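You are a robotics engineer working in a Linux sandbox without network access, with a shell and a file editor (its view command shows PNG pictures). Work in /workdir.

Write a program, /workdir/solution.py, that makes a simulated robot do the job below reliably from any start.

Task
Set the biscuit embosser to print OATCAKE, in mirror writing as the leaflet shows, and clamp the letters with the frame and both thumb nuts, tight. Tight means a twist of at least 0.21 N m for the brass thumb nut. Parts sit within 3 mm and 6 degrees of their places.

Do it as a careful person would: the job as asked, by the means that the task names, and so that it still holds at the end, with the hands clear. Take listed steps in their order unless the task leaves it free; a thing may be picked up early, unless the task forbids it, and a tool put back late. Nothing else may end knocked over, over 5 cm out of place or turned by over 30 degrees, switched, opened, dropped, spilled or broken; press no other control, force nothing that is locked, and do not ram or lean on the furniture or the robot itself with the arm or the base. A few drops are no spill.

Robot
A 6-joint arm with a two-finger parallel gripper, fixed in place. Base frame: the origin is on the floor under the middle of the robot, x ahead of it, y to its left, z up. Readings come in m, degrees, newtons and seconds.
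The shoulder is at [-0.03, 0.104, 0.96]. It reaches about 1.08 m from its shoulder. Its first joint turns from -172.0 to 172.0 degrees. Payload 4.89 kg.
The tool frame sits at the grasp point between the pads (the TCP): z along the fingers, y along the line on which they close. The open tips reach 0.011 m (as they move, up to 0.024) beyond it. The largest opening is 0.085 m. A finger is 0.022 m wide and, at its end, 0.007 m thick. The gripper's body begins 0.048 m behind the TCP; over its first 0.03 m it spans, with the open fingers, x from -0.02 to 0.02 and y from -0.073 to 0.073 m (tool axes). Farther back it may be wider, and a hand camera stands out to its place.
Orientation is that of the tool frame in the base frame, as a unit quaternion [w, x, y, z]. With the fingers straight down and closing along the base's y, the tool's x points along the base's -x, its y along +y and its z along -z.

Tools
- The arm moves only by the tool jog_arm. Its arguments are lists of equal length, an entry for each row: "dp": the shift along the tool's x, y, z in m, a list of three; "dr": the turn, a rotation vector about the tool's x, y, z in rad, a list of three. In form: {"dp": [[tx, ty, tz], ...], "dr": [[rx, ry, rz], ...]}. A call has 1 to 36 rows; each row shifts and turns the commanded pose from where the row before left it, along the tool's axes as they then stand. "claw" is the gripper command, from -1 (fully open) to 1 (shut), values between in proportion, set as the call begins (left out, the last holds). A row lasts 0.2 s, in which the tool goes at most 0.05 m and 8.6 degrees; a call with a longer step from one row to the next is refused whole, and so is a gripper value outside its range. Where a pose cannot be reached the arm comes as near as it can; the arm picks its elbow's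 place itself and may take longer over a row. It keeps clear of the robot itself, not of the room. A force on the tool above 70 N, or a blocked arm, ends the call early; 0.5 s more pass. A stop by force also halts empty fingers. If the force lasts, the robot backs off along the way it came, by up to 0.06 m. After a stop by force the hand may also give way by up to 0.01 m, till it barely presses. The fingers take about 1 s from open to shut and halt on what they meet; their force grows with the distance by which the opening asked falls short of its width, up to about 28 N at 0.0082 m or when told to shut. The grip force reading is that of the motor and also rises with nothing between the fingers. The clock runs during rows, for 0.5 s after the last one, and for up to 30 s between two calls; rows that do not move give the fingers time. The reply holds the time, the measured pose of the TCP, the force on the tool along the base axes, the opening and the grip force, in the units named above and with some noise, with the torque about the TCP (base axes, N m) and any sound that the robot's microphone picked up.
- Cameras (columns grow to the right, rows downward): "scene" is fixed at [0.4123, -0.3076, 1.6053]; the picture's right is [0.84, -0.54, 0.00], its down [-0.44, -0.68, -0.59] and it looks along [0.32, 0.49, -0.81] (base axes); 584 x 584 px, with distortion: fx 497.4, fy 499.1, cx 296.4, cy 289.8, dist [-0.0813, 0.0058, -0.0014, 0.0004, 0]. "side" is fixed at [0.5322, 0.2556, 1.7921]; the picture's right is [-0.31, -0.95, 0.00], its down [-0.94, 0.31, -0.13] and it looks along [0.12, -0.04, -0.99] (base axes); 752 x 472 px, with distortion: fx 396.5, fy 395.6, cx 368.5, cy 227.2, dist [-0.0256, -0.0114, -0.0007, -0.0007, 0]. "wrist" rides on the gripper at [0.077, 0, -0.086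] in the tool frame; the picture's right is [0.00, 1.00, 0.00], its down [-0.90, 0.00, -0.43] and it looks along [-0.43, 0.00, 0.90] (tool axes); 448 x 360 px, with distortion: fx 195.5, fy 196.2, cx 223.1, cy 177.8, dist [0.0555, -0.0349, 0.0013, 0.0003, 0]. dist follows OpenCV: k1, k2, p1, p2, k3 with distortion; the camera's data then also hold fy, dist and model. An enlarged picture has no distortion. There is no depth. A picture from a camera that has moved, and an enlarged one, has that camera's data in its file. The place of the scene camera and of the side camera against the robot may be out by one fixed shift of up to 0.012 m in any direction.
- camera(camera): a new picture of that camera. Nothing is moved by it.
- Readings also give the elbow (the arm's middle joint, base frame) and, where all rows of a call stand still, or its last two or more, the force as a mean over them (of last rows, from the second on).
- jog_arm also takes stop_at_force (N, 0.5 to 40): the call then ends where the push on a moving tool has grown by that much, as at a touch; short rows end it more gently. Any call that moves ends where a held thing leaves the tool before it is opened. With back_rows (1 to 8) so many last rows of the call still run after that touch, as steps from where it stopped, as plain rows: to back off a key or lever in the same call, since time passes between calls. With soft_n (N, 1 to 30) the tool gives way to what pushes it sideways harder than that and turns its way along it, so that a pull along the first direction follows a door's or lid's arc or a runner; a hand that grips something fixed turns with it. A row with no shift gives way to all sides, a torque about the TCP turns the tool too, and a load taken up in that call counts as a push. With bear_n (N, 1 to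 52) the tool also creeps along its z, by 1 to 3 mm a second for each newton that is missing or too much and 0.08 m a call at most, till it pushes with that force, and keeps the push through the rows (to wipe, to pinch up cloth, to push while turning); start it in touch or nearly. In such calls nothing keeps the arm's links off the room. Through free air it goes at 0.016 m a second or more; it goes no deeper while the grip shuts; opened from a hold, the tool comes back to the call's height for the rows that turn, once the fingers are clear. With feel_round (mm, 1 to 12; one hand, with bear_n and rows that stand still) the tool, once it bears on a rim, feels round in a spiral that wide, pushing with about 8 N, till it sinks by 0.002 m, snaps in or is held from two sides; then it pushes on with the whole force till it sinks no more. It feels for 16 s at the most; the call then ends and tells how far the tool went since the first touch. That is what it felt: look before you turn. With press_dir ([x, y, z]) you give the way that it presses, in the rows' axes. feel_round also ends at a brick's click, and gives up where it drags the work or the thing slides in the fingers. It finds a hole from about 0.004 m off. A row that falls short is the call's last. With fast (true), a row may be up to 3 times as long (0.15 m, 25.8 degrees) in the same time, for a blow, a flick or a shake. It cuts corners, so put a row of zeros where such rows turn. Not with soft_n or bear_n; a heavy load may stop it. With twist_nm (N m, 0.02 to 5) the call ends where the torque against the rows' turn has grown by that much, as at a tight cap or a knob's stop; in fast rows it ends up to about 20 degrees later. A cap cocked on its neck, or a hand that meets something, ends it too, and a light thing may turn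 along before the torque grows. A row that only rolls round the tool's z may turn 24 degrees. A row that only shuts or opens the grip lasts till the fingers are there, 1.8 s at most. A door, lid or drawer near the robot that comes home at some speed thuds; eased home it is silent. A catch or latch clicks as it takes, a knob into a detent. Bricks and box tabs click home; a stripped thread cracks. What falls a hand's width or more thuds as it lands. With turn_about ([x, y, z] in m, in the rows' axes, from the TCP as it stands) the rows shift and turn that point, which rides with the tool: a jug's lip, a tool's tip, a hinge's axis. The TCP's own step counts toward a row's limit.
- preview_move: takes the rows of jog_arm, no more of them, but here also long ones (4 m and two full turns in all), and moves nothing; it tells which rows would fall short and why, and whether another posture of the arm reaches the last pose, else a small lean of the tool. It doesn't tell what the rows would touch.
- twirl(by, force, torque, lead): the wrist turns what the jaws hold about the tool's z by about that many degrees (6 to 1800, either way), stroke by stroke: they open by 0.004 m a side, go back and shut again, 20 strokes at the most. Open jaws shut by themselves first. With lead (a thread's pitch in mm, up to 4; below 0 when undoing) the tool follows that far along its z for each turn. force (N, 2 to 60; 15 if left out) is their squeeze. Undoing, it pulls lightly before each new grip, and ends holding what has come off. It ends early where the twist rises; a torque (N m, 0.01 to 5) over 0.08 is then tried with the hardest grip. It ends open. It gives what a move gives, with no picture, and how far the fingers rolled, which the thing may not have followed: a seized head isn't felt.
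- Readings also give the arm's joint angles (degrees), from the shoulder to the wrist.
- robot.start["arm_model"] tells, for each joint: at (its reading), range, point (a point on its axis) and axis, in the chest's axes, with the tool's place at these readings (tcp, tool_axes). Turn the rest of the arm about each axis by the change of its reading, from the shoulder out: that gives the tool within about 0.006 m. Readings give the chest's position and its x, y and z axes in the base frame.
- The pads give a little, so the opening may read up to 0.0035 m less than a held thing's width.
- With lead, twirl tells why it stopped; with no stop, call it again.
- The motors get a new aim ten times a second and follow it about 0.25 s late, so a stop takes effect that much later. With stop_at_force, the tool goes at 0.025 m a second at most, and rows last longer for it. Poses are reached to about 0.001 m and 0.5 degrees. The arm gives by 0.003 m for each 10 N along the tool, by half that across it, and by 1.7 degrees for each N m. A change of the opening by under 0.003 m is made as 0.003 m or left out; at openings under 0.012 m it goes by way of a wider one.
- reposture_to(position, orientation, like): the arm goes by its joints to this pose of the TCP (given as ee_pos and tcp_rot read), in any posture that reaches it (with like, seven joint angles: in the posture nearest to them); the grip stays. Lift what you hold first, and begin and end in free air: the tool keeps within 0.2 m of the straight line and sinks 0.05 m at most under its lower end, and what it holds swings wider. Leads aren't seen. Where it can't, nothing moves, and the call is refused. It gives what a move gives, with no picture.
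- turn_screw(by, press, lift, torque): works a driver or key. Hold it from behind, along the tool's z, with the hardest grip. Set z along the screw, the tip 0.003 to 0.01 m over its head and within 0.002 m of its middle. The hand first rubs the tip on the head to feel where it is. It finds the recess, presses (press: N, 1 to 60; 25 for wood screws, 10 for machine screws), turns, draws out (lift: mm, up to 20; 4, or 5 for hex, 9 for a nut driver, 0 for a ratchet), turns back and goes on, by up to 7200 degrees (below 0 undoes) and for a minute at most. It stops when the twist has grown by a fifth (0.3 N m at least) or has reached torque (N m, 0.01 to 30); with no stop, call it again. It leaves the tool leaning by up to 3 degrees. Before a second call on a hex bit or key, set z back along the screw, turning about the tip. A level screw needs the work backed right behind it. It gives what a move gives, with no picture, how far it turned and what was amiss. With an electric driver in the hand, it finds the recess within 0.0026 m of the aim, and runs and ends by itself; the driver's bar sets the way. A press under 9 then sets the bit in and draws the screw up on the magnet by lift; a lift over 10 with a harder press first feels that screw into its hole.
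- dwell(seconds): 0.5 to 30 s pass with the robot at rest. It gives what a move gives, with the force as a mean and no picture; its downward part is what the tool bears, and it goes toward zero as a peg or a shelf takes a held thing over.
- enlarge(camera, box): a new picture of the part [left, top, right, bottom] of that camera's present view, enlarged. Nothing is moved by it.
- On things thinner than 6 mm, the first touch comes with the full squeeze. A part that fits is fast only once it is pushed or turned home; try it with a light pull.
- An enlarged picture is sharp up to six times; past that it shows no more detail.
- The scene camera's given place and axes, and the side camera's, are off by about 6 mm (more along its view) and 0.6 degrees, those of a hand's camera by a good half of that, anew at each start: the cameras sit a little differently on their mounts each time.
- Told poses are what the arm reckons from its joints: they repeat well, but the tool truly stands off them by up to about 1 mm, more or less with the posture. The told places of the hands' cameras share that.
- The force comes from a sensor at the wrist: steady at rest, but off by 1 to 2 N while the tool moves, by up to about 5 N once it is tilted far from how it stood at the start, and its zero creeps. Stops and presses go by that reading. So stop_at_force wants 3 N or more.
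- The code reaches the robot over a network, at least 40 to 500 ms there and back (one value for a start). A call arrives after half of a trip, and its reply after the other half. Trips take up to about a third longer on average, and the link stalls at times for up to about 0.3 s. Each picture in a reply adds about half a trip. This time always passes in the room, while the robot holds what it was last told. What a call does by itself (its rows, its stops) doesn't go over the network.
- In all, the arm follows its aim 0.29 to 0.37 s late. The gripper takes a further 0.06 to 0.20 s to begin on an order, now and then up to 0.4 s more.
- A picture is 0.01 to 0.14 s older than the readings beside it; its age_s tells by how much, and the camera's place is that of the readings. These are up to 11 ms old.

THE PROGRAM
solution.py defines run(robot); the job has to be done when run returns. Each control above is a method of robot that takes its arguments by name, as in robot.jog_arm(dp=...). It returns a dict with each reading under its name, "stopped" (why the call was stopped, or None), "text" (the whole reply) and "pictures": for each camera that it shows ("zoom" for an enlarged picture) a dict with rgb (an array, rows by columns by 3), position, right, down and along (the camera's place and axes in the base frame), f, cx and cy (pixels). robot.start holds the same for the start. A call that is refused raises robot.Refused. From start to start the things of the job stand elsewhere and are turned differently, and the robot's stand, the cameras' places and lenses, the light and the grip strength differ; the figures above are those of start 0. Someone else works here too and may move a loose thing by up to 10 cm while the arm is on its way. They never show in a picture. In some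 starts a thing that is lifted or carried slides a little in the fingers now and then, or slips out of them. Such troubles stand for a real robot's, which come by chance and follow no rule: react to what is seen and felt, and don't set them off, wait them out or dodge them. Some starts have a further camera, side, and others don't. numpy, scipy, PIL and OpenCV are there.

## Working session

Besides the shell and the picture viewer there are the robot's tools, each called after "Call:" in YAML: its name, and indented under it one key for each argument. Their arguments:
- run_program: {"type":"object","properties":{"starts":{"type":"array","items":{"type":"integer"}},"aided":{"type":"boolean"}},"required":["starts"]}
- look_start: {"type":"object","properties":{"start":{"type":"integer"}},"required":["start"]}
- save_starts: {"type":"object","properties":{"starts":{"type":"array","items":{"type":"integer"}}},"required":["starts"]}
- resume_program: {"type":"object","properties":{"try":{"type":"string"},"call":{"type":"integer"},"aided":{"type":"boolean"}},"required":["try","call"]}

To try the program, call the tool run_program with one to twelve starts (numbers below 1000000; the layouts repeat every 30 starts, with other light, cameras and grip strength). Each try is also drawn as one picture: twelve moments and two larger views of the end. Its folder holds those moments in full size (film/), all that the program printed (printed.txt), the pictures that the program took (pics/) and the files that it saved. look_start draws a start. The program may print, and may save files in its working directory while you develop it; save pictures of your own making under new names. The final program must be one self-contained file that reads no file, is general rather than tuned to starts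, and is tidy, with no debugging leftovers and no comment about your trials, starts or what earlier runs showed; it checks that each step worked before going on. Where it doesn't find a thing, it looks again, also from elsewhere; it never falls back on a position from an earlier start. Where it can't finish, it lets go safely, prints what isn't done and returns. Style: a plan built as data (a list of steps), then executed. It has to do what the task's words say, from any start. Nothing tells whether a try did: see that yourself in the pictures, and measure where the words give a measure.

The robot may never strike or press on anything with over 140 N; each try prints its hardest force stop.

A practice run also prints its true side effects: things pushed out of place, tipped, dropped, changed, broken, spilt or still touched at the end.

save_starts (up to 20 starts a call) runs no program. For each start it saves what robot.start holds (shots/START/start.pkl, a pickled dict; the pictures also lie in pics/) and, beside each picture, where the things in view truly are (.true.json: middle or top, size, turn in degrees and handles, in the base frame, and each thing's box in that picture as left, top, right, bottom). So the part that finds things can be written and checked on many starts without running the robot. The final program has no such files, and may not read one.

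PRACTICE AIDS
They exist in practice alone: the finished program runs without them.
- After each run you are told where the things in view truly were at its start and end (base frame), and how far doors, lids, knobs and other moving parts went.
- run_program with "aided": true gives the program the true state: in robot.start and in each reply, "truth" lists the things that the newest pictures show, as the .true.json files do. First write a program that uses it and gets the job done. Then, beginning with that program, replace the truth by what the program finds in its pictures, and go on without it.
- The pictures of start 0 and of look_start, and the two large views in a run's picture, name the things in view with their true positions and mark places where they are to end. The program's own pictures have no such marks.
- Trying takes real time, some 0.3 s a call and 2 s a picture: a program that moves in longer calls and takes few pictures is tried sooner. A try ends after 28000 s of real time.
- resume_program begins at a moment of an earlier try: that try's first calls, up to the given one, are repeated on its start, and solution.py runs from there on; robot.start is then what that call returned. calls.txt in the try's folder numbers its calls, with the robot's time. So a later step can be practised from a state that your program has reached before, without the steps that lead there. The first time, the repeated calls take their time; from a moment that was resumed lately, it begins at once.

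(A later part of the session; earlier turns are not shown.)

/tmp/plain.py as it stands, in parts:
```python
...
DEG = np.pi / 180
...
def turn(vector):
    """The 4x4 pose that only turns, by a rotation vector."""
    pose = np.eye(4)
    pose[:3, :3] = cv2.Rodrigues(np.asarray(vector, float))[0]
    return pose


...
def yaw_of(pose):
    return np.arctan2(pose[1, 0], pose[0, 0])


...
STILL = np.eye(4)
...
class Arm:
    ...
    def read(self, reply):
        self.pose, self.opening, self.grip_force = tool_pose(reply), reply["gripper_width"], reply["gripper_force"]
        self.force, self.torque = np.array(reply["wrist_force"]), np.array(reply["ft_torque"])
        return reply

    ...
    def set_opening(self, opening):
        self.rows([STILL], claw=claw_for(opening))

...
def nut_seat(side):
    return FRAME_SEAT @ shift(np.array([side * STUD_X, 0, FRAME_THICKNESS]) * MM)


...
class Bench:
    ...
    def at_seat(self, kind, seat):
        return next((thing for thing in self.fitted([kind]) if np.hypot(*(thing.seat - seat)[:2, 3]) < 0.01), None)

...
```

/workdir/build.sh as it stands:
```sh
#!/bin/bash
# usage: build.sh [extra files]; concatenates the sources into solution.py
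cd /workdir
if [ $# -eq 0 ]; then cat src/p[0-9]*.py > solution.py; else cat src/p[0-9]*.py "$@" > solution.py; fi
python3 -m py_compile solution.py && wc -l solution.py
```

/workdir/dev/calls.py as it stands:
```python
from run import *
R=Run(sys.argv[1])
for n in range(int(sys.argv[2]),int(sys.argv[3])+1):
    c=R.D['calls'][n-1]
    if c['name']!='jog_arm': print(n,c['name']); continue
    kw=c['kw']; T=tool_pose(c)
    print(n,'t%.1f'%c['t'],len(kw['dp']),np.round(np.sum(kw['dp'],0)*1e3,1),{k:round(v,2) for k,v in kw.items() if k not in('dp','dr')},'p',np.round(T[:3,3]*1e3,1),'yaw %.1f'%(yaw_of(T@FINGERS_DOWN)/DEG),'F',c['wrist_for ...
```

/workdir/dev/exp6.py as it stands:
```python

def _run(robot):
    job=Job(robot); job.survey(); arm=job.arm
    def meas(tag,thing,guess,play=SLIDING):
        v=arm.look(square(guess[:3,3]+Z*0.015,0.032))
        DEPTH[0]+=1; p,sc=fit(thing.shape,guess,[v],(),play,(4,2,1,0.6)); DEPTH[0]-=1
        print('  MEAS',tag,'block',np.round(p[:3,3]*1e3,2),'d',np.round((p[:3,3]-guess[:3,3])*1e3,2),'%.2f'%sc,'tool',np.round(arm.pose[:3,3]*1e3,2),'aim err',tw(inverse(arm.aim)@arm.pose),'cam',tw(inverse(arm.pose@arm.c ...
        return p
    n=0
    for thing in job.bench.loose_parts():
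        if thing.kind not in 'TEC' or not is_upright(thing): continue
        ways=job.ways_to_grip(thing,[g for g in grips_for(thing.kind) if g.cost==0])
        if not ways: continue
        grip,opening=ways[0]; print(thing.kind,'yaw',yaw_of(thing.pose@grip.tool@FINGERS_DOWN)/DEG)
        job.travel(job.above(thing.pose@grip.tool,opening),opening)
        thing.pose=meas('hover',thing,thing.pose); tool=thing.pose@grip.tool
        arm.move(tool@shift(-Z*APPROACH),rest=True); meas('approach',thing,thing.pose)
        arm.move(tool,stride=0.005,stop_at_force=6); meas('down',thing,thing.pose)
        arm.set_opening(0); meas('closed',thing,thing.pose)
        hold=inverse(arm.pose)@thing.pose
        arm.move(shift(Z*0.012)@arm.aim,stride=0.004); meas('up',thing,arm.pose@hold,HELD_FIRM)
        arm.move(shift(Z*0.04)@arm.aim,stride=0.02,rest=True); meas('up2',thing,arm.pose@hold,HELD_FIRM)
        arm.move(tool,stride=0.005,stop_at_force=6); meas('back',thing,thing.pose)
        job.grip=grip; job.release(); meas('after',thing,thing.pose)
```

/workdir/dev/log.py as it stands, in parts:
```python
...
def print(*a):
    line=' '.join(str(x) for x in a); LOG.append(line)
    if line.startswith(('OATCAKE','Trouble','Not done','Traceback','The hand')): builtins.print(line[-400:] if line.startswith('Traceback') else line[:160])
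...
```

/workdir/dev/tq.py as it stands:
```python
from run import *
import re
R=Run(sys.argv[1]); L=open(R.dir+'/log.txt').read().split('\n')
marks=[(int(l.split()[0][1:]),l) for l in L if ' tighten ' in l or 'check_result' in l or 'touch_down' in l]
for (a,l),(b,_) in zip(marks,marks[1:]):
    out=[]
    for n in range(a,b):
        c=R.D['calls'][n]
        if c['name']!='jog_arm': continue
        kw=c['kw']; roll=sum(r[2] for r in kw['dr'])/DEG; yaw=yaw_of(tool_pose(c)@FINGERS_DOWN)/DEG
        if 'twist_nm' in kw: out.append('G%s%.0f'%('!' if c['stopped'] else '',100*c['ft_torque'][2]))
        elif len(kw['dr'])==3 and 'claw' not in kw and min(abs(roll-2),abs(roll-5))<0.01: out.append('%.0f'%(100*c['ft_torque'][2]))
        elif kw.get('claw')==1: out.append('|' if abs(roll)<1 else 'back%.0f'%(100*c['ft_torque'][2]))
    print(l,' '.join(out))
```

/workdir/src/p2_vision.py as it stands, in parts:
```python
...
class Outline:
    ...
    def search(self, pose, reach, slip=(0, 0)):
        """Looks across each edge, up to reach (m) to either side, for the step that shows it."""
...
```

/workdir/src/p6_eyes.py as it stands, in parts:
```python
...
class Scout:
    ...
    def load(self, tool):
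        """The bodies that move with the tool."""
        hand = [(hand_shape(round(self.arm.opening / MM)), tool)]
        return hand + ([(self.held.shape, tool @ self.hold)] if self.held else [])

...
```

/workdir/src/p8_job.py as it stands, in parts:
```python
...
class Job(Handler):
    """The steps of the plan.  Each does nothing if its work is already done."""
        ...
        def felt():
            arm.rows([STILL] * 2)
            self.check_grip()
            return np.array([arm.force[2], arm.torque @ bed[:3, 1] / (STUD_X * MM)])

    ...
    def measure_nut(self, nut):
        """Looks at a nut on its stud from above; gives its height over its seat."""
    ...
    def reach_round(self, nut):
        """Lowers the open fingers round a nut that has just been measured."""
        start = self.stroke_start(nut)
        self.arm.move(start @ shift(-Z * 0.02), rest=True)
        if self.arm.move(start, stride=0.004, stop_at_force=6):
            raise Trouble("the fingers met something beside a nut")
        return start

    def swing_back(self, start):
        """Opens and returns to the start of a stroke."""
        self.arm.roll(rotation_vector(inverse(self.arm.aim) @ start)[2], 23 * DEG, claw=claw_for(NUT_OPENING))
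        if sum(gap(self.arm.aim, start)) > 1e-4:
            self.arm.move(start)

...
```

View /workdir/dev/a.png

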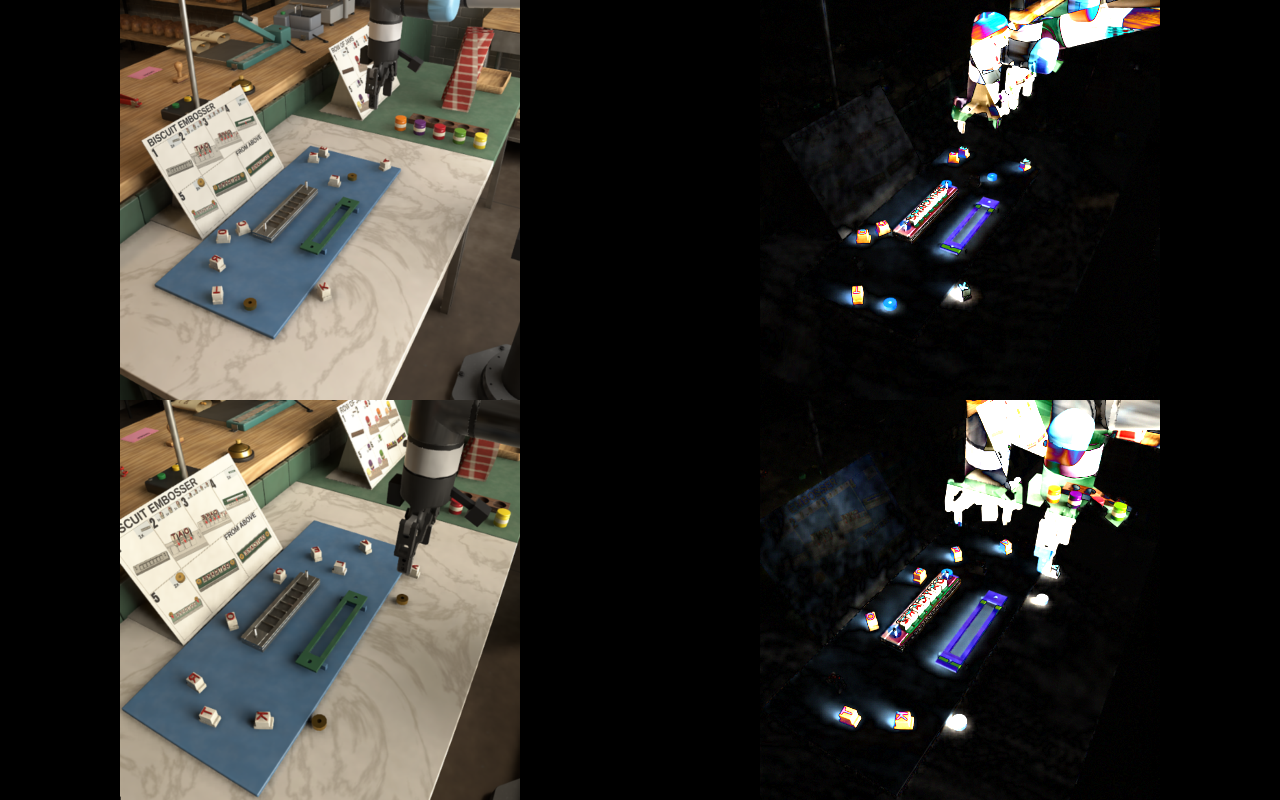

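```bash
cd /workdir && sed -n '/ready_bed/,/set_block 1/p' runs/030_start115/log.txt | head -60 | cut -c1-230; python3 dev/tq.py 030_start105 2>&1 | tail -30 | cut -c1-400; for s in 113 118; do grep -B3 Trouble runs/030_start$s/log.txt | cut -c1-200; grep "  level" runs/030_start$s/log.txt | cut -c1-420; done
```

```text
#40 t90 v20 ready_bed
       fit11 bed v [20, 21, 22] [-0.31  0.01  0.    0.    0.    0.08] 0.77
       fit12 bed v [23, 24] [-0.98 -0.83  0.    0.   -0.    0.71] 0.78
#54 t127 v25 set_block 2
#54 t127 v25 pick T grip(c0.0 w26) 0.042
       fit13 T v [25] [-0.72 -0.27 -0.    0.    0.   -0.15] 0.95
Trouble at 'set letter 3, T': the fingers did not close on the T as they should
#61 t142 v26 let_go
#62 t144 v26 survey
       fit14 board v [26, 27, 28] [ 0.    0.49  1.9   0.   -0.   -0.15] 0.67
       fit15 frame v [26, 27, 28] [ 0.82 -0.41  0.   -0.   -0.    0.12] 0.99
       fit16 assembly v [27, 28, 31] [ 0.07  2.79 -0.   -0.    0.   -0.33] 0.70
       fit17 assembly v [27, 28, 31] [ 0.21  1.23 -0.    0.    0.   -0.17] 0.70
       fit18 assembly v [27, 28, 31] [ 2.67 -3.36 -0.   -0.    0.    0.15] 0.43
       fit19 bed v [34, 35, 26] [-0.08 -0.62  0.    0.   -0.    0.18] 0.73
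       identify O [864.9 214.8 750.3] yaw -173.6 tilt 0.0 0.88 v [31]
       identify E [ 924.2 -138.   750.3] yaw 108.4 tilt 0.0 0.88 v [32, 33]
       identify R [954.9 370.1 750.3] yaw -93.5 tilt 0.0 0.86 v [30, 31]
       identify K [689.7 380.1 740.3] yaw 74.7 tilt 0.0 0.86 v [28, 29]
       identify T [858.8  32.9 750.3] yaw -128.8 tilt 0.0 0.87 v [32]
       identify A [ 929.9 -239.2  750.3] yaw 68.5 tilt 0.0 0.79 v [33]
       identify L [ 865.2 -100.1  750.3] yaw -81.1 tilt 0.0 0.79 v [32]
       identify C [947.5 -52.9 750.3] yaw -154.4 tilt 0.0 0.77 v [32]
       identify T [ 669.5 -181.9  740.3] yaw -179.4 tilt 0.0 0.18 v [26, 27]
#82 t183 v36 inspect 1 T
       identify A [ 699.6 -176.4  751.7] yaw 6.9 tilt 89.9 0.84 v [36, 37, 38, 39]
       identify nut [ 834.3 -251.1  750.3] yaw -3.6 tilt 0.0 0.91 v [26, 33]
       identify nut [761.  381.3 750.3] yaw -7.2 tilt 0.0 0.89 v [28, 29]
   level 750.3 [('bed', [938, 136, 774], 0), ('frame', [775, 100, 767], 0), ('O', [865, 215, 766], 0), ('E', [924, -138, 766], 0), ('R', [955, 370, 766], 0), ('K', [690, 380, 756], 0), ('T', [859, 33, 766], 0), ('A', [930, -239, 7
#90 t205 v40 ready_bed
#90 t205 v40 set_block 2
#90 t205 v40 pick T grip(c0.0 w26) 0.042
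       fit20 T v [40] [ 0.29 -0.04  0.    0.   -0.    0.13] 0.95
#99 t230 v42   hold change [-0.02  0.06  0.   -0.   -0.02  0.19] total [-0.74  0.06  0.13 -0.   -0.02  0.19] v 41 [0.87]
       fit21 bed v [42, 43] [-0.96 -0.04  0.    0.   -0.    0.01] 0.79
#106 t241 v44 lower 0.003 0
     #107 {'dp': 8, 'stop_at_force': 6} p [943.  110.6 807.5] F [-0.6, 0.1, 0.5] T [0.02, -0.14, 0.0] w 0.026 stopped in row 4: the force on the tool changed by as much as was aske
     #108 {'dp': 4, 'bear_n': 8} p [943.2 110.4 807.3] F [-2.5, -0.2, 7.0] T [0.07, -0.08, 0.02] w 0.026 None
#108 t245 v44   lowered [-0.05  0.57 -8.1   0.05  0.39 -0.07]
#111 t249 v45   hold change [-0.03  0.02  0.    0.01 -0.02  0.05] total [-0.77  0.08  0.13  0.   -0.04  0.23] v 44 [0.88]
       fit22 bed v [45, 46] [ 0.79 -0.26  0.    0.   -0.   -0.04] 0.79
#118 t260 v47 lower 0.003 1
     #119 {'dp': 8, 'stop_at_force': 6} p [943.1 109.3 799.5] F [-0.7, -1.1, 0.5] T [0.01, -0.15, 0.03] w 0.026 stopped in row 8: the force on the tool changed by as much as was aske
#119 t263 v47   lowered [-0.28  0.57 -0.31  0.14  0.14 -0.22]
       fit23 assembly v [47, 48] [-0.54 -0.4   0.   -0.   -0.    0.15] 0.75
       fit24 bed v [47, 48] [ 0.03 -0.17  0.   -0.   -0.   -0.17] 0.78
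       fit25 bed v [47, 48] [ 0.03  0.72  0.    0.    0.   -0.14] 0.81
       fit26 bed v [47, 48] [ 0.11 -0.75 -0.    0.   -0.   -0.23] 0.78
       fit27 T v [47] [ 0.07  0.46  0.    0.   -0.    0.06] 0.94
#123 t266 v49 set_block 1
#347 t666 v112 ready_bed
#347 t666 v112 set_block 2
#347 t666 v112 set_block 1
#516 t944 v109 touch_down -1 | G0 | G1 | G0 | G-1 | G-2 | G-3 | G-1 | G0 | G0 | G0 | G!-9 8 9 | G!-12 10 14 21 back-8 back-5
#593 t1086 v111 tighten 1 0.15 | G-1 | G0 | G-3 | G-3 | G-2 | G2 | G3 | G!-12 2 3 4 3 3 3 | G!-15 6 7 9 15 12
#656 t1200 v113 tighten -1 0.15 | G!-15 8 10 9 12 10 13 16
#674 t1227 v115 tighten 1 0.36 | 18 12 13 13 10 11 9 10 7 7 3 0 -3 -3 -9 -11 12 18 20 22 27 29 27 27 28 25 23 | 15 27 25 28 22 23 22 19 20 16 16 14 14 13 12 9 5 4 2 0 -3 -4 -9 -10 15 27 26 | -8 -11 14 29 24 28 26 17 20 19 21 19 18 18 16 13 11 12 10 8 4 2 -2 -4 -7 -8 12 | -2 -8 -11 -4 19 27 29
#783 t1397 v117 tighten -1 0.36 | 19 16 17 17 13 16 15 14 11 11 8 6 5 2 -1 -4 -8 -9 12 22 24 25 26 28 26 31 20 | 13 27 25 29 23 24 19 20 22 19 18 18 16 14 13 11 11 7 3 1 1 -1 -4 -8 -9 8 27 | -5 -11 -9 16 24 28 26 26 24 22 20 19 18 17 16 16 10 10 9 5 4 1 0 -1 -5 -10 -10 | -1 -5 -8 -9 1 20 30 29 27
#122 t194 v44 set_block 5
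#122 t194 v44 pick K grip(c0.0 w26) 0.042
       fit49 K v [44] [ -0.67   2.04  -0.    -0.     0.   -21.71] 0.06
Trouble at 'set letter 6, K': the K is not where it was
   level 750.0 [('frame', [675, 101, 767], 0), ('bed', [783, 80, 774], 0), ('R', [854, 370, 765], 0), ('T', [744, 363, 765], 0), ('A', [803, -238, 765], 0), ('O', [848, 266, 765], 0), ('E', [922, -197, 765], 0), ('A', [622, -107, 765], 0), ('L', [765, -100, 765], 0), ('C', [909, 49, 765], 0), ('K', [689, 470, 765], 0), ('nut', [729, -227, 758], 0), ('nut', [597, 277, 748], 0)]
   level 750.0 [('bed', [783, 81, 774], 0), ('T', [786, 55, 777], 0), ('O', [792, 3, 777], 0), ('E', [773, 158, 777], 0), ('A', [789, 29, 777], 0), ('frame', [675, 100, 767], 0), ('R', [854, 370, 765], 0), ('A', [802, -239, 765], 0), ('L', [765, -100, 765], 0), ('C', [909, 49, 765], 0), ('K', [671, 411, 765], 0), ('nut', [729, -228, 758], 0), ('nut', [598, 277, 748], 0)]
#70 t142 v30 set_block 1
#70 t142 v30 pick A grip(c0.0 w26) 0.042
       fit19 A v [30] [ 1.97  0.08 -0.    0.    0.    3.95] 0.07
Trouble at 'set letter 2, A': the A is not where it was
   level 750.2 [('frame', [725, 200, 767], 0), ('bed', [865, 200, 774], 0), ('K', [782, 106, 766], 0), ('A', [814, -163, 766], 0), ('E', [873, -128, 766], 0), ('R', [904, 470, 766], 0), ('T', [800, 244, 766], 0), ('O', [929, 209, 766], 0), ('L', [815, 0, 766], 0), ('C', [930, 15, 766], 0), ('A', [639, 156, 751], 90), ('nut', [675, -5, 758], 0), ('nut', [737, 519, 758], 0)]
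   level 750.2 [('bed', [865, 200, 774], 0), ('T', [865, 174, 778], 0), ('frame', [725, 200, 767], 0), ('K', [782, 106, 766], 0), ('A', [792, -75, 766], 0), ('E', [873, -128, 766], 0), ('R', [905, 470, 766], 0), ('O', [929, 209, 766], 0), ('L', [815, 0, 766], 0), ('C', [930, 15, 766], 0), ('A', [639, 156, 751], 90), ('nut', [675, -5, 758], 0), ('nut', [737, 519, 758], 0)]
```

```bash
cd /workdir/dev && cat > gf.py <<'E'
import glob,pickle,numpy as np,re
rows=[]
for d in sorted(glob.glob('/workdir/runs/0[23]*_*')):
    try: D=pickle.load(open(d+'/dev.pkl','rb'))
    except Exception: continue
    g=[c['gripper_force'] for c in D['calls'] if c.get('gripper_force') and c['kw'].get('claw')==1.0 and 0.024<c['gripper_width']<0.031]
    if not g: continue
    m=re.search(r'took (.*) N m',open(d+'/printed.txt').read())
    rows.append((np.median(g),d[-13:],m and m.group(1),len(D['calls'])))
for r in sorted(rows): print('%.1f'%r[0],*r[1:])
E
python3 gf.py | awk '{printf "%s | ", $0} NR%3==0{print ""}'; grep -n "twist\|tighten" ../runs/030_start105/log.txt | tail; python3 calls.py 030_start105 674 705 | cut -c1-170
```

```text
19.8 s/025_start87 None 984 | 20.7 /030_start105 0.32 and 0.31 905 | 20.7 s/026_start98 None 855 | 
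20.8 s/022_start35 None 863 | 21.7 s/022_start80 None 1167 | 21.8 /028_start102 0.35 and 0.31 870 | 
23.7 s/028_start90 None 609 | 23.8 s/029_start90 0.37 and 0.35 405 | 23.8 /030_start112 0.36 and 0.36 727 | 
24.0 s/026_start97 None 726 | 24.8 /030_start109 0.36 and 0.36 689 | 25.8 s/026_start92 None 782 | 
25.8 s/024_start69 None 916 | 25.8 s/025_start79 None 1170 | 25.8 s/026_start79 None 743 | 
26.8 s/026_start94 None 734 | 27.6 /030_start116 0.37 and 0.36 714 | 27.8 s/024_start63 None 822 | 
29.6 s/024_start77 None 570 | 29.9 s/028_start47 0.38 and 0.38 713 | 30.7 s/022_start73 None 710 | 
30.8 s/022_start68 None 825 | 30.9 s/022_start62 None 695 | 31.7 /030_start115 0.39 and 0.38 784 | 
32.4 s/022_start60 None 412 | 33.7 s/022_start76 None 785 | 33.7 s/028_start96 0.36 and 0.39 700 | 
33.8 /028_start106 0.36 and 0.39 719 | 34.8 /030_start111 0.48 and 0.37 726 | 34.8 /030_start119 0.37 and 0.38 762 | 
34.8 s/028_start99 0.38 and 0.36 716 | 34.9 s/025_start83 None 766 | 35.8 /028_start103 0.41 and 0.39 705 | 
35.9 /030_start113 0.41 and 0.38 727 | 36.8 s/022_start75 None 1137 | 37.0 s/024_start64 None 401 | 
37.8 /028_start110 0.40 and 0.42 766 | 38.8 s/024_start71 None 815 | 38.9 /030_start114 0.38 and 0.36 728 | 
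39.7 s/026_start93 None 751 | 39.8 /026_start100 None 700 | 39.8 s/022_start81 None 1000 | 
39.9 s/025_start78 None 741 | 39.9 s/030_start93 0.38 and 0.36 745 | 40.6 s/025_start82 None 840 | 
41.7 /030_start117 0.37 and 0.38 714 | 41.7 s/022_start61 None 739 | 41.8 /026_start104 None 807 | 
41.8 s/022_start85 None 645 | 41.9 /026_start107 None 655 | 41.9 /028_start107 0.43 and 0.41 683 | 
42.8 /028_start108 0.42 and 0.40 649 | 42.8 s/022_start88 None 695 | 42.8 s/025_start84 None 813 | 
42.8 s/028_start91 0.38 and 0.36 808 | 43.7 s/025_start86 None 657 | 43.8 /026_start101 None 713 | 
43.8 s/026_start86 None 775 | 43.8 s/026_start95 None 778 | 43.9 /030_start118 0.38 and 0.38 741 | 
44.8 s/024_start72 None 444 | 44.8 s/025_start72 None 772 | 283:     #637 {'dp': 11, 'twist_nm': 0.11} p [833.2  21.5 810.6] F [-0.1, 0.2, -0.2] T [-0.03, -0.02, -0.12] w 0.0275 stopped in row 7: the torque grew by the amount asked; the commanded p
284:     #649 {'dp': 11, 'twist_nm': 0.11} p [833.2  21.6 811.7] F [0.7, -0.1, -0.6] T [-0.08, 0.06, -0.15] w 0.0275 stopped in row 4: the torque grew by the amount asked; the commanded p
285:#656 t1200 v113   twist [-0.06 -0.01 -0.05]
286:#656 t1200 v113 tighten -1 0.15
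293:     #665 {'dp': 11, 'twist_nm': 0.11} p [843.5 245.3 811.3] F [-0.5, 0.5, 0.0] T [-0.06, -0.03, -0.15] w 0.0275 stopped in row 5: the torque grew by the amount asked; the commanded p
294:#674 t1227 v115   twist [ 0.04 -0.06 -0.02]
295:#674 t1227 v115 tighten 1 0.36
302:#783 t1397 v117   twist [ 0.04  0.01 -0.02]
303:#783 t1397 v117 tighten -1 0.36
310:#894 t1568 v119   twist [ 0.   -0.01 -0.04]
674 t1227.3 1 [-0.2 -0.2  0.2] {} p [843.5 245.3 811.3] yaw 114.2 F [-0.4, -0.3, -0.2] T [0.04, -0.06, -0.02] w 0.0364  []
675 t1230.0 9 [200.1 101.7 -35. ] {'claw': 0.15} p [832.8  21.1 845.6] yaw 114.2 F [0.1, 1.1, -0.9] T [-0.15, 0.01, -0.04] w 0.0364  []
676 enlarge
677 enlarge
678 t1233.2 3 [-0.5 -0.5 14.5] {} p [832.9  21.3 831.2] yaw 113.7 F [-0.4, 0.3, -0.4] T [-0.03, -0.05, -0.03] w 0.036  []
679 t1235.3 6 [-0.4 -0.3 20.1] {'stop_at_force': 6} p [833.4  22.4 811.4] yaw 113.3 F [0.0, 0.5, -0.6] T [-0.08, 0.0, -0.03] w 0.036  []
680 t1236.6 2 [0. 0. 0.] {} p [833.5  22.4 811.4] yaw 113.3 F [0.0, 0.6, -0.2] T [-0.09, 0.0, -0.03] w 0.036  []
681 t1238.0 2 [0. 0. 0.] {} p [833.5  22.4 811.4] yaw 113.3 F [-0.2, 0.1, -0.8] T [-0.02, -0.02, -0.03] w 0.036  []
682 t1239.3 1 [0. 0. 0.] {'claw': 1.0} p [832.9  22.1 811.4] yaw 113.3 F [-2.8, 0.1, 0.7] T [-0.13, 0.06, -0.02] w 0.0296  []
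683 t1240.8 3 [0. 0. 0.] {} p [833.1  22.  811.4] yaw 111.6 F [-2.8, -2.4, 0.1] T [-0.07, -0.02, 0.18] w 0.0296  []
684 t1242.3 3 [0. 0. 0.] {} p [833.1  21.9 811.4] yaw 109.8 F [-3.5, -2.6, 0.1] T [-0.02, 0.07, 0.12] w 0.0296  []
685 t1243.9 3 [0. 0. 0.] {} p [833.1  21.9 811.4] yaw 107.5 F [-2.4, -1.9, -0.5] T [-0.11, 0.01, 0.13] w 0.0299  []
686 t1245.5 3 [0. 0. 0.] {} p [833.2  21.9 811.3] yaw 105.7 F [-2.6, -1.9, -0.1] T [-0.06, 0.09, 0.13] w 0.0299  []
687 t1247.0 3 [0. 0. 0.] {} p [833.2  22.  811.3] yaw 103.6 F [-3.6, -1.9, 0.3] T [-0.02, 0.02, 0.1] w 0.0299  []
688 t1248.6 3 [0. 0. 0.] {} p [833.2  22.1 811.2] yaw 101.8 F [-3.0, -1.6, -0.5] T [-0.12, 0.02, 0.11] w 0.0299  []
689 t1250.1 3 [0. 0. 0.] {} p [833.2  22.1 811.2] yaw 99.7 F [-0.8, 0.1, -0.2] T [-0.03, -0.01, 0.09] w 0.0299  []
690 t1251.7 3 [0. 0. 0.] {} p [833.2  22.  811.2] yaw 97.5 F [0.3, 0.2, -0.6] T [-0.06, 0.03, 0.1] w 0.0299  []
691 t1253.2 3 [0. 0. 0.] {} p [833.2  22.1 811.2] yaw 95.7 F [-0.9, 0.3, 0.0] T [-0.03, -0.08, 0.07] w 0.0296  []
692 t1254.8 3 [0. 0. 0.] {} p [833.2  22.  811.2] yaw 93.5 F [-0.2, 0.5, -0.7] T [-0.08, -0.04, 0.07] w 0.0296  []
693 t1256.3 3 [0. 0. 0.] {} p [833.2  22.  811.2] yaw 91.5 F [-0.2, 0.8, 0.1] T [-0.11, 0.0, 0.03] w 0.0296  []
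694 t1257.8 3 [0. 0. 0.] {} p [833.3  22.  811.2] yaw 89.4 F [-0.4, 0.5, -0.2] T [-0.08, -0.02, 0.0] w 0.0292  []
695 t1259.3 3 [0. 0. 0.] {} p [833.3  22.  811.2] yaw 87.4 F [0.1, 0.3, -0.5] T [-0.05, 0.01, -0.03] w 0.0289  []
696 t1260.9 3 [0. 0. 0.] {} p [833.3  22.  811.2] yaw 85.2 F [0.0, 0.6, -0.6] T [-0.11, 0.01, -0.03] w 0.0289  []
697 t1262.4 3 [0. 0. 0.] {} p [833.3  22.  811.2] yaw 83.1 F [0.4, 0.6, -0.7] T [-0.09, 0.04, -0.09] w 0.0286  []
698 t1263.9 3 [0. 0. 0.] {} p [833.3  22.  811.3] yaw 81.4 F [0.6, 0.6, -0.6] T [-0.1, 0.02, -0.11] w 0.0279  []
699 t1265.5 3 [0. 0. 0.] {} p [833.3  22.1 811.3] yaw 79.4 F [-0.2, 1.0, -0.6] T [-0.09, -0.07, 0.12] w 0.0275  []
700 t1267.1 3 [0. 0. 0.] {} p [833.3  22.1 811.3] yaw 77.9 F [-0.1, 0.8, -0.7] T [0.03, -0.03, 0.18] w 0.0275  []
701 t1268.7 3 [0. 0. 0.] {} p [833.3  22.2 811.2] yaw 75.6 F [0.6, 0.6, -0.6] T [0.0, 0.01, 0.2] w 0.0279  []
702 t1270.2 3 [0. 0. 0.] {} p [833.3  22.2 811.2] yaw 73.9 F [-0.4, 0.6, 0.1] T [-0.11, -0.01, 0.22] w 0.0279  []
703 t1271.7 3 [0. 0. 0.] {} p [833.3  22.2 811.2] yaw 71.7 F [-0.3, 0.5, 0.4] T [-0.1, 0.03, 0.27] w 0.0279  []
704 t1273.2 3 [0. 0. 0.] {} p [833.3  22.2 811.2] yaw 70.0 F [0.0, 0.8, -0.2] T [-0.16, -0.02, 0.29] w 0.0279  []
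705 t1274.8 3 [0. 0. 0.] {} p [833.3  22.2 811.2] yaw 67.8 F [0.2, 0.4, -0.5] T [-0.09, -0.04, 0.27] w 0.0279  []
```

```bash
cd /workdir/dev && cat > mkcheck.py <<'E'
import pickle,sys
D=pickle.load(open('/workdir/runs/%s/dev.pkl'%sys.argv[1],'rb'))
S=dict(mount=D['mount'].tolist(),gains=D['gains'].tolist(),board=D['board'].tolist(),things=[(k,p.tolist(),None if s is None else s.tolist()) for k,p,s in D['things']])
t=open('resume90.py').read(); t=t[:t.index('STATE=')]+'STATE=%r\n'%S
t+='''
def _run(robot):
    job=Job(robot); arm=job.arm
    for side in (1,-1):
        nut=job.bench.at_seat("nut",nut_seat(side))
        job.measure_nut(nut); job.measure_nut(nut); y0=yaw_of(nut.pose)
        start=job.reach_round(nut)
        zero=np.mean([arm.rows([STILL]*2) or arm.torque[2] for _ in range(4)])
        arm.set_opening(0); felt=[]
        for i in range(50):
            arm.rows([turn(Z*1*DEG),STILL,STILL]); felt.append((round(float(arm.torque[2]-zero),2),round(arm.opening*1e3,1)))
            if len(felt)>2 and np.mean([f[0] for f in felt[-3:]])>0.22: break
        job.swing_back(start); job.measure_nut(nut)
        builtins.print('side',side,'nut turned by %.1f deg'%((yaw_of(nut.pose)-y0)/DEG),felt)
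'''
open('check_tail.py','w').write(t); print(len(D['calls']))
E
python3 mkcheck.py 030_start105; cd ..; ./build.sh dev/log.py dev/check_tail.py; tail -2 runs/030_start105/calls.txt
```

```text
905
2095 solution.py
904 1583.7 s enlarge
905 1587.1 s jog_arm
```

Call:
resume_program:
  try: "030_start105"
  call: 905

```text
start 105: the program ran to its end; ended at 1674 s after 62 calls; force stops 0; side effects: none; picture: runs/031_start105/film.png
truly, at the start (base frame, m): embosser bed middle [0.839, 0.134, 0.774], turned 87.0 degrees; letter o block middle [0.758, 0.175, 0.766], turned -177.0 degrees; letter a block middle [0.82, -0.248, 0.766], turned -64.0 degrees; letter t block middle [0.787, 0.349, 0.765], turned 4.0 degrees; letter c block middle [0.763, 0.106, 0.766], turned 108.0 degrees; letter a block middle [0.603, 0.14, 0.762], turned -96.0 degrees; letter k block middle [0.592, 0.191, 0.755], turned 87.0 degrees; letter e block middle [0.893, -0.244, 0.766], turned 23.0 degrees; clamp frame middle [0.675, 0.1, 0.767], turned -90.0 degrees; brass thumb nut middle [0.632, 0.31, 0.758], turned -165.0 degrees; brass thumb nut middle [0.642, -0.078, 0.758], turned -128.0 degrees; gooseberry pot middle [0.5, -0.577, 0.763], turned -90.0 degrees; raspberry pot middle [0.575, -0.577, 0.763], turned -90.0 degrees; lemon curd pot middle [0.425, -0.577, 0.763], turned -90.0 degrees; plum pot middle [0.65, -0.577, 0.763], turned -90.0 degrees; apricot pot middle [0.725, -0.577, 0.763], turned -90.0 degrees
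truly, at the end (base frame, m): embosser bed middle [0.839, 0.134, 0.774], turned 87.0 degrees; letter o block middle [0.835, 0.056, 0.777], turned -93.0 degrees; letter a block middle [0.84, 0.161, 0.777], turned -93.0 degrees; letter t block middle [0.838, 0.109, 0.777], turned -93.0 degrees; letter c block middle [0.839, 0.134, 0.777], turned -93.0 degrees; letter a block middle [0.836, 0.083, 0.777], turned -93.0 degrees; letter k block middle [0.842, 0.186, 0.777], turned -93.0 degrees; letter e block middle [0.843, 0.212, 0.777], turned -93.0 degrees; clamp frame middle [0.839, 0.134, 0.775], turned -93.0 degrees; brass thumb nut middle [0.845, 0.246, 0.786], turned -147.0 degrees; brass thumb nut middle [0.833, 0.022, 0.786], turned 81.0 degrees; letter r block middle [0.855, 0.37, 0.766], turned -94.0 degrees; blue prep board middle [0.785, 0.1, 0.752], turned -90.0 degrees; embosser leaflet middle [1.058, 0.1, 0.873], turned -90.0 degrees; letter l block middle [0.765, -0.1, 0.766], turned -81.0 degrees
truly, parts that move: counter bell button slides from 0 (shut) to 4 (open) mm: -0 at the start, -0 to -0 on the way, -0 at the end
side 1 nut turned by -0.2 deg [(0.03, 29.2), (-0.01, 28.9), (-0.0, 28.9), (-0.03, 28.9), (-0.05, 28.6), (-0.05, 28.6), (-0.08, 27.9), (-0.08, 27.9), (0.1, 27.9), (0.15, 27.5), (0.26, 27.5), (0.32, 27.9)]
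side -1 nut turned by -0.4 deg [(0.06, 29.2), (0.06, 29.2), (0.05, 29.2), (0.03, 28.9), (0.03, 28.9), (-0.01, 28.9), (-0.05, 28.6), (-0.05, 28.6), (-0.04, 27.9), (-0.07, 27.9), (0.06, 27.9), (0.14, 27.5), (0.21, 27.5), (0.29, 27.9), (0.29, 27.9)]
```

```bash
cd /workdir && ./build.sh dev/log.py; cat src/p[0-9]*.py > /tmp/plain.py; python3 dev/names.py /tmp/plain.py
```

```text
2064 solution.py
undefined set()
unused ['run']
unknown attrs set()
long lines []
```

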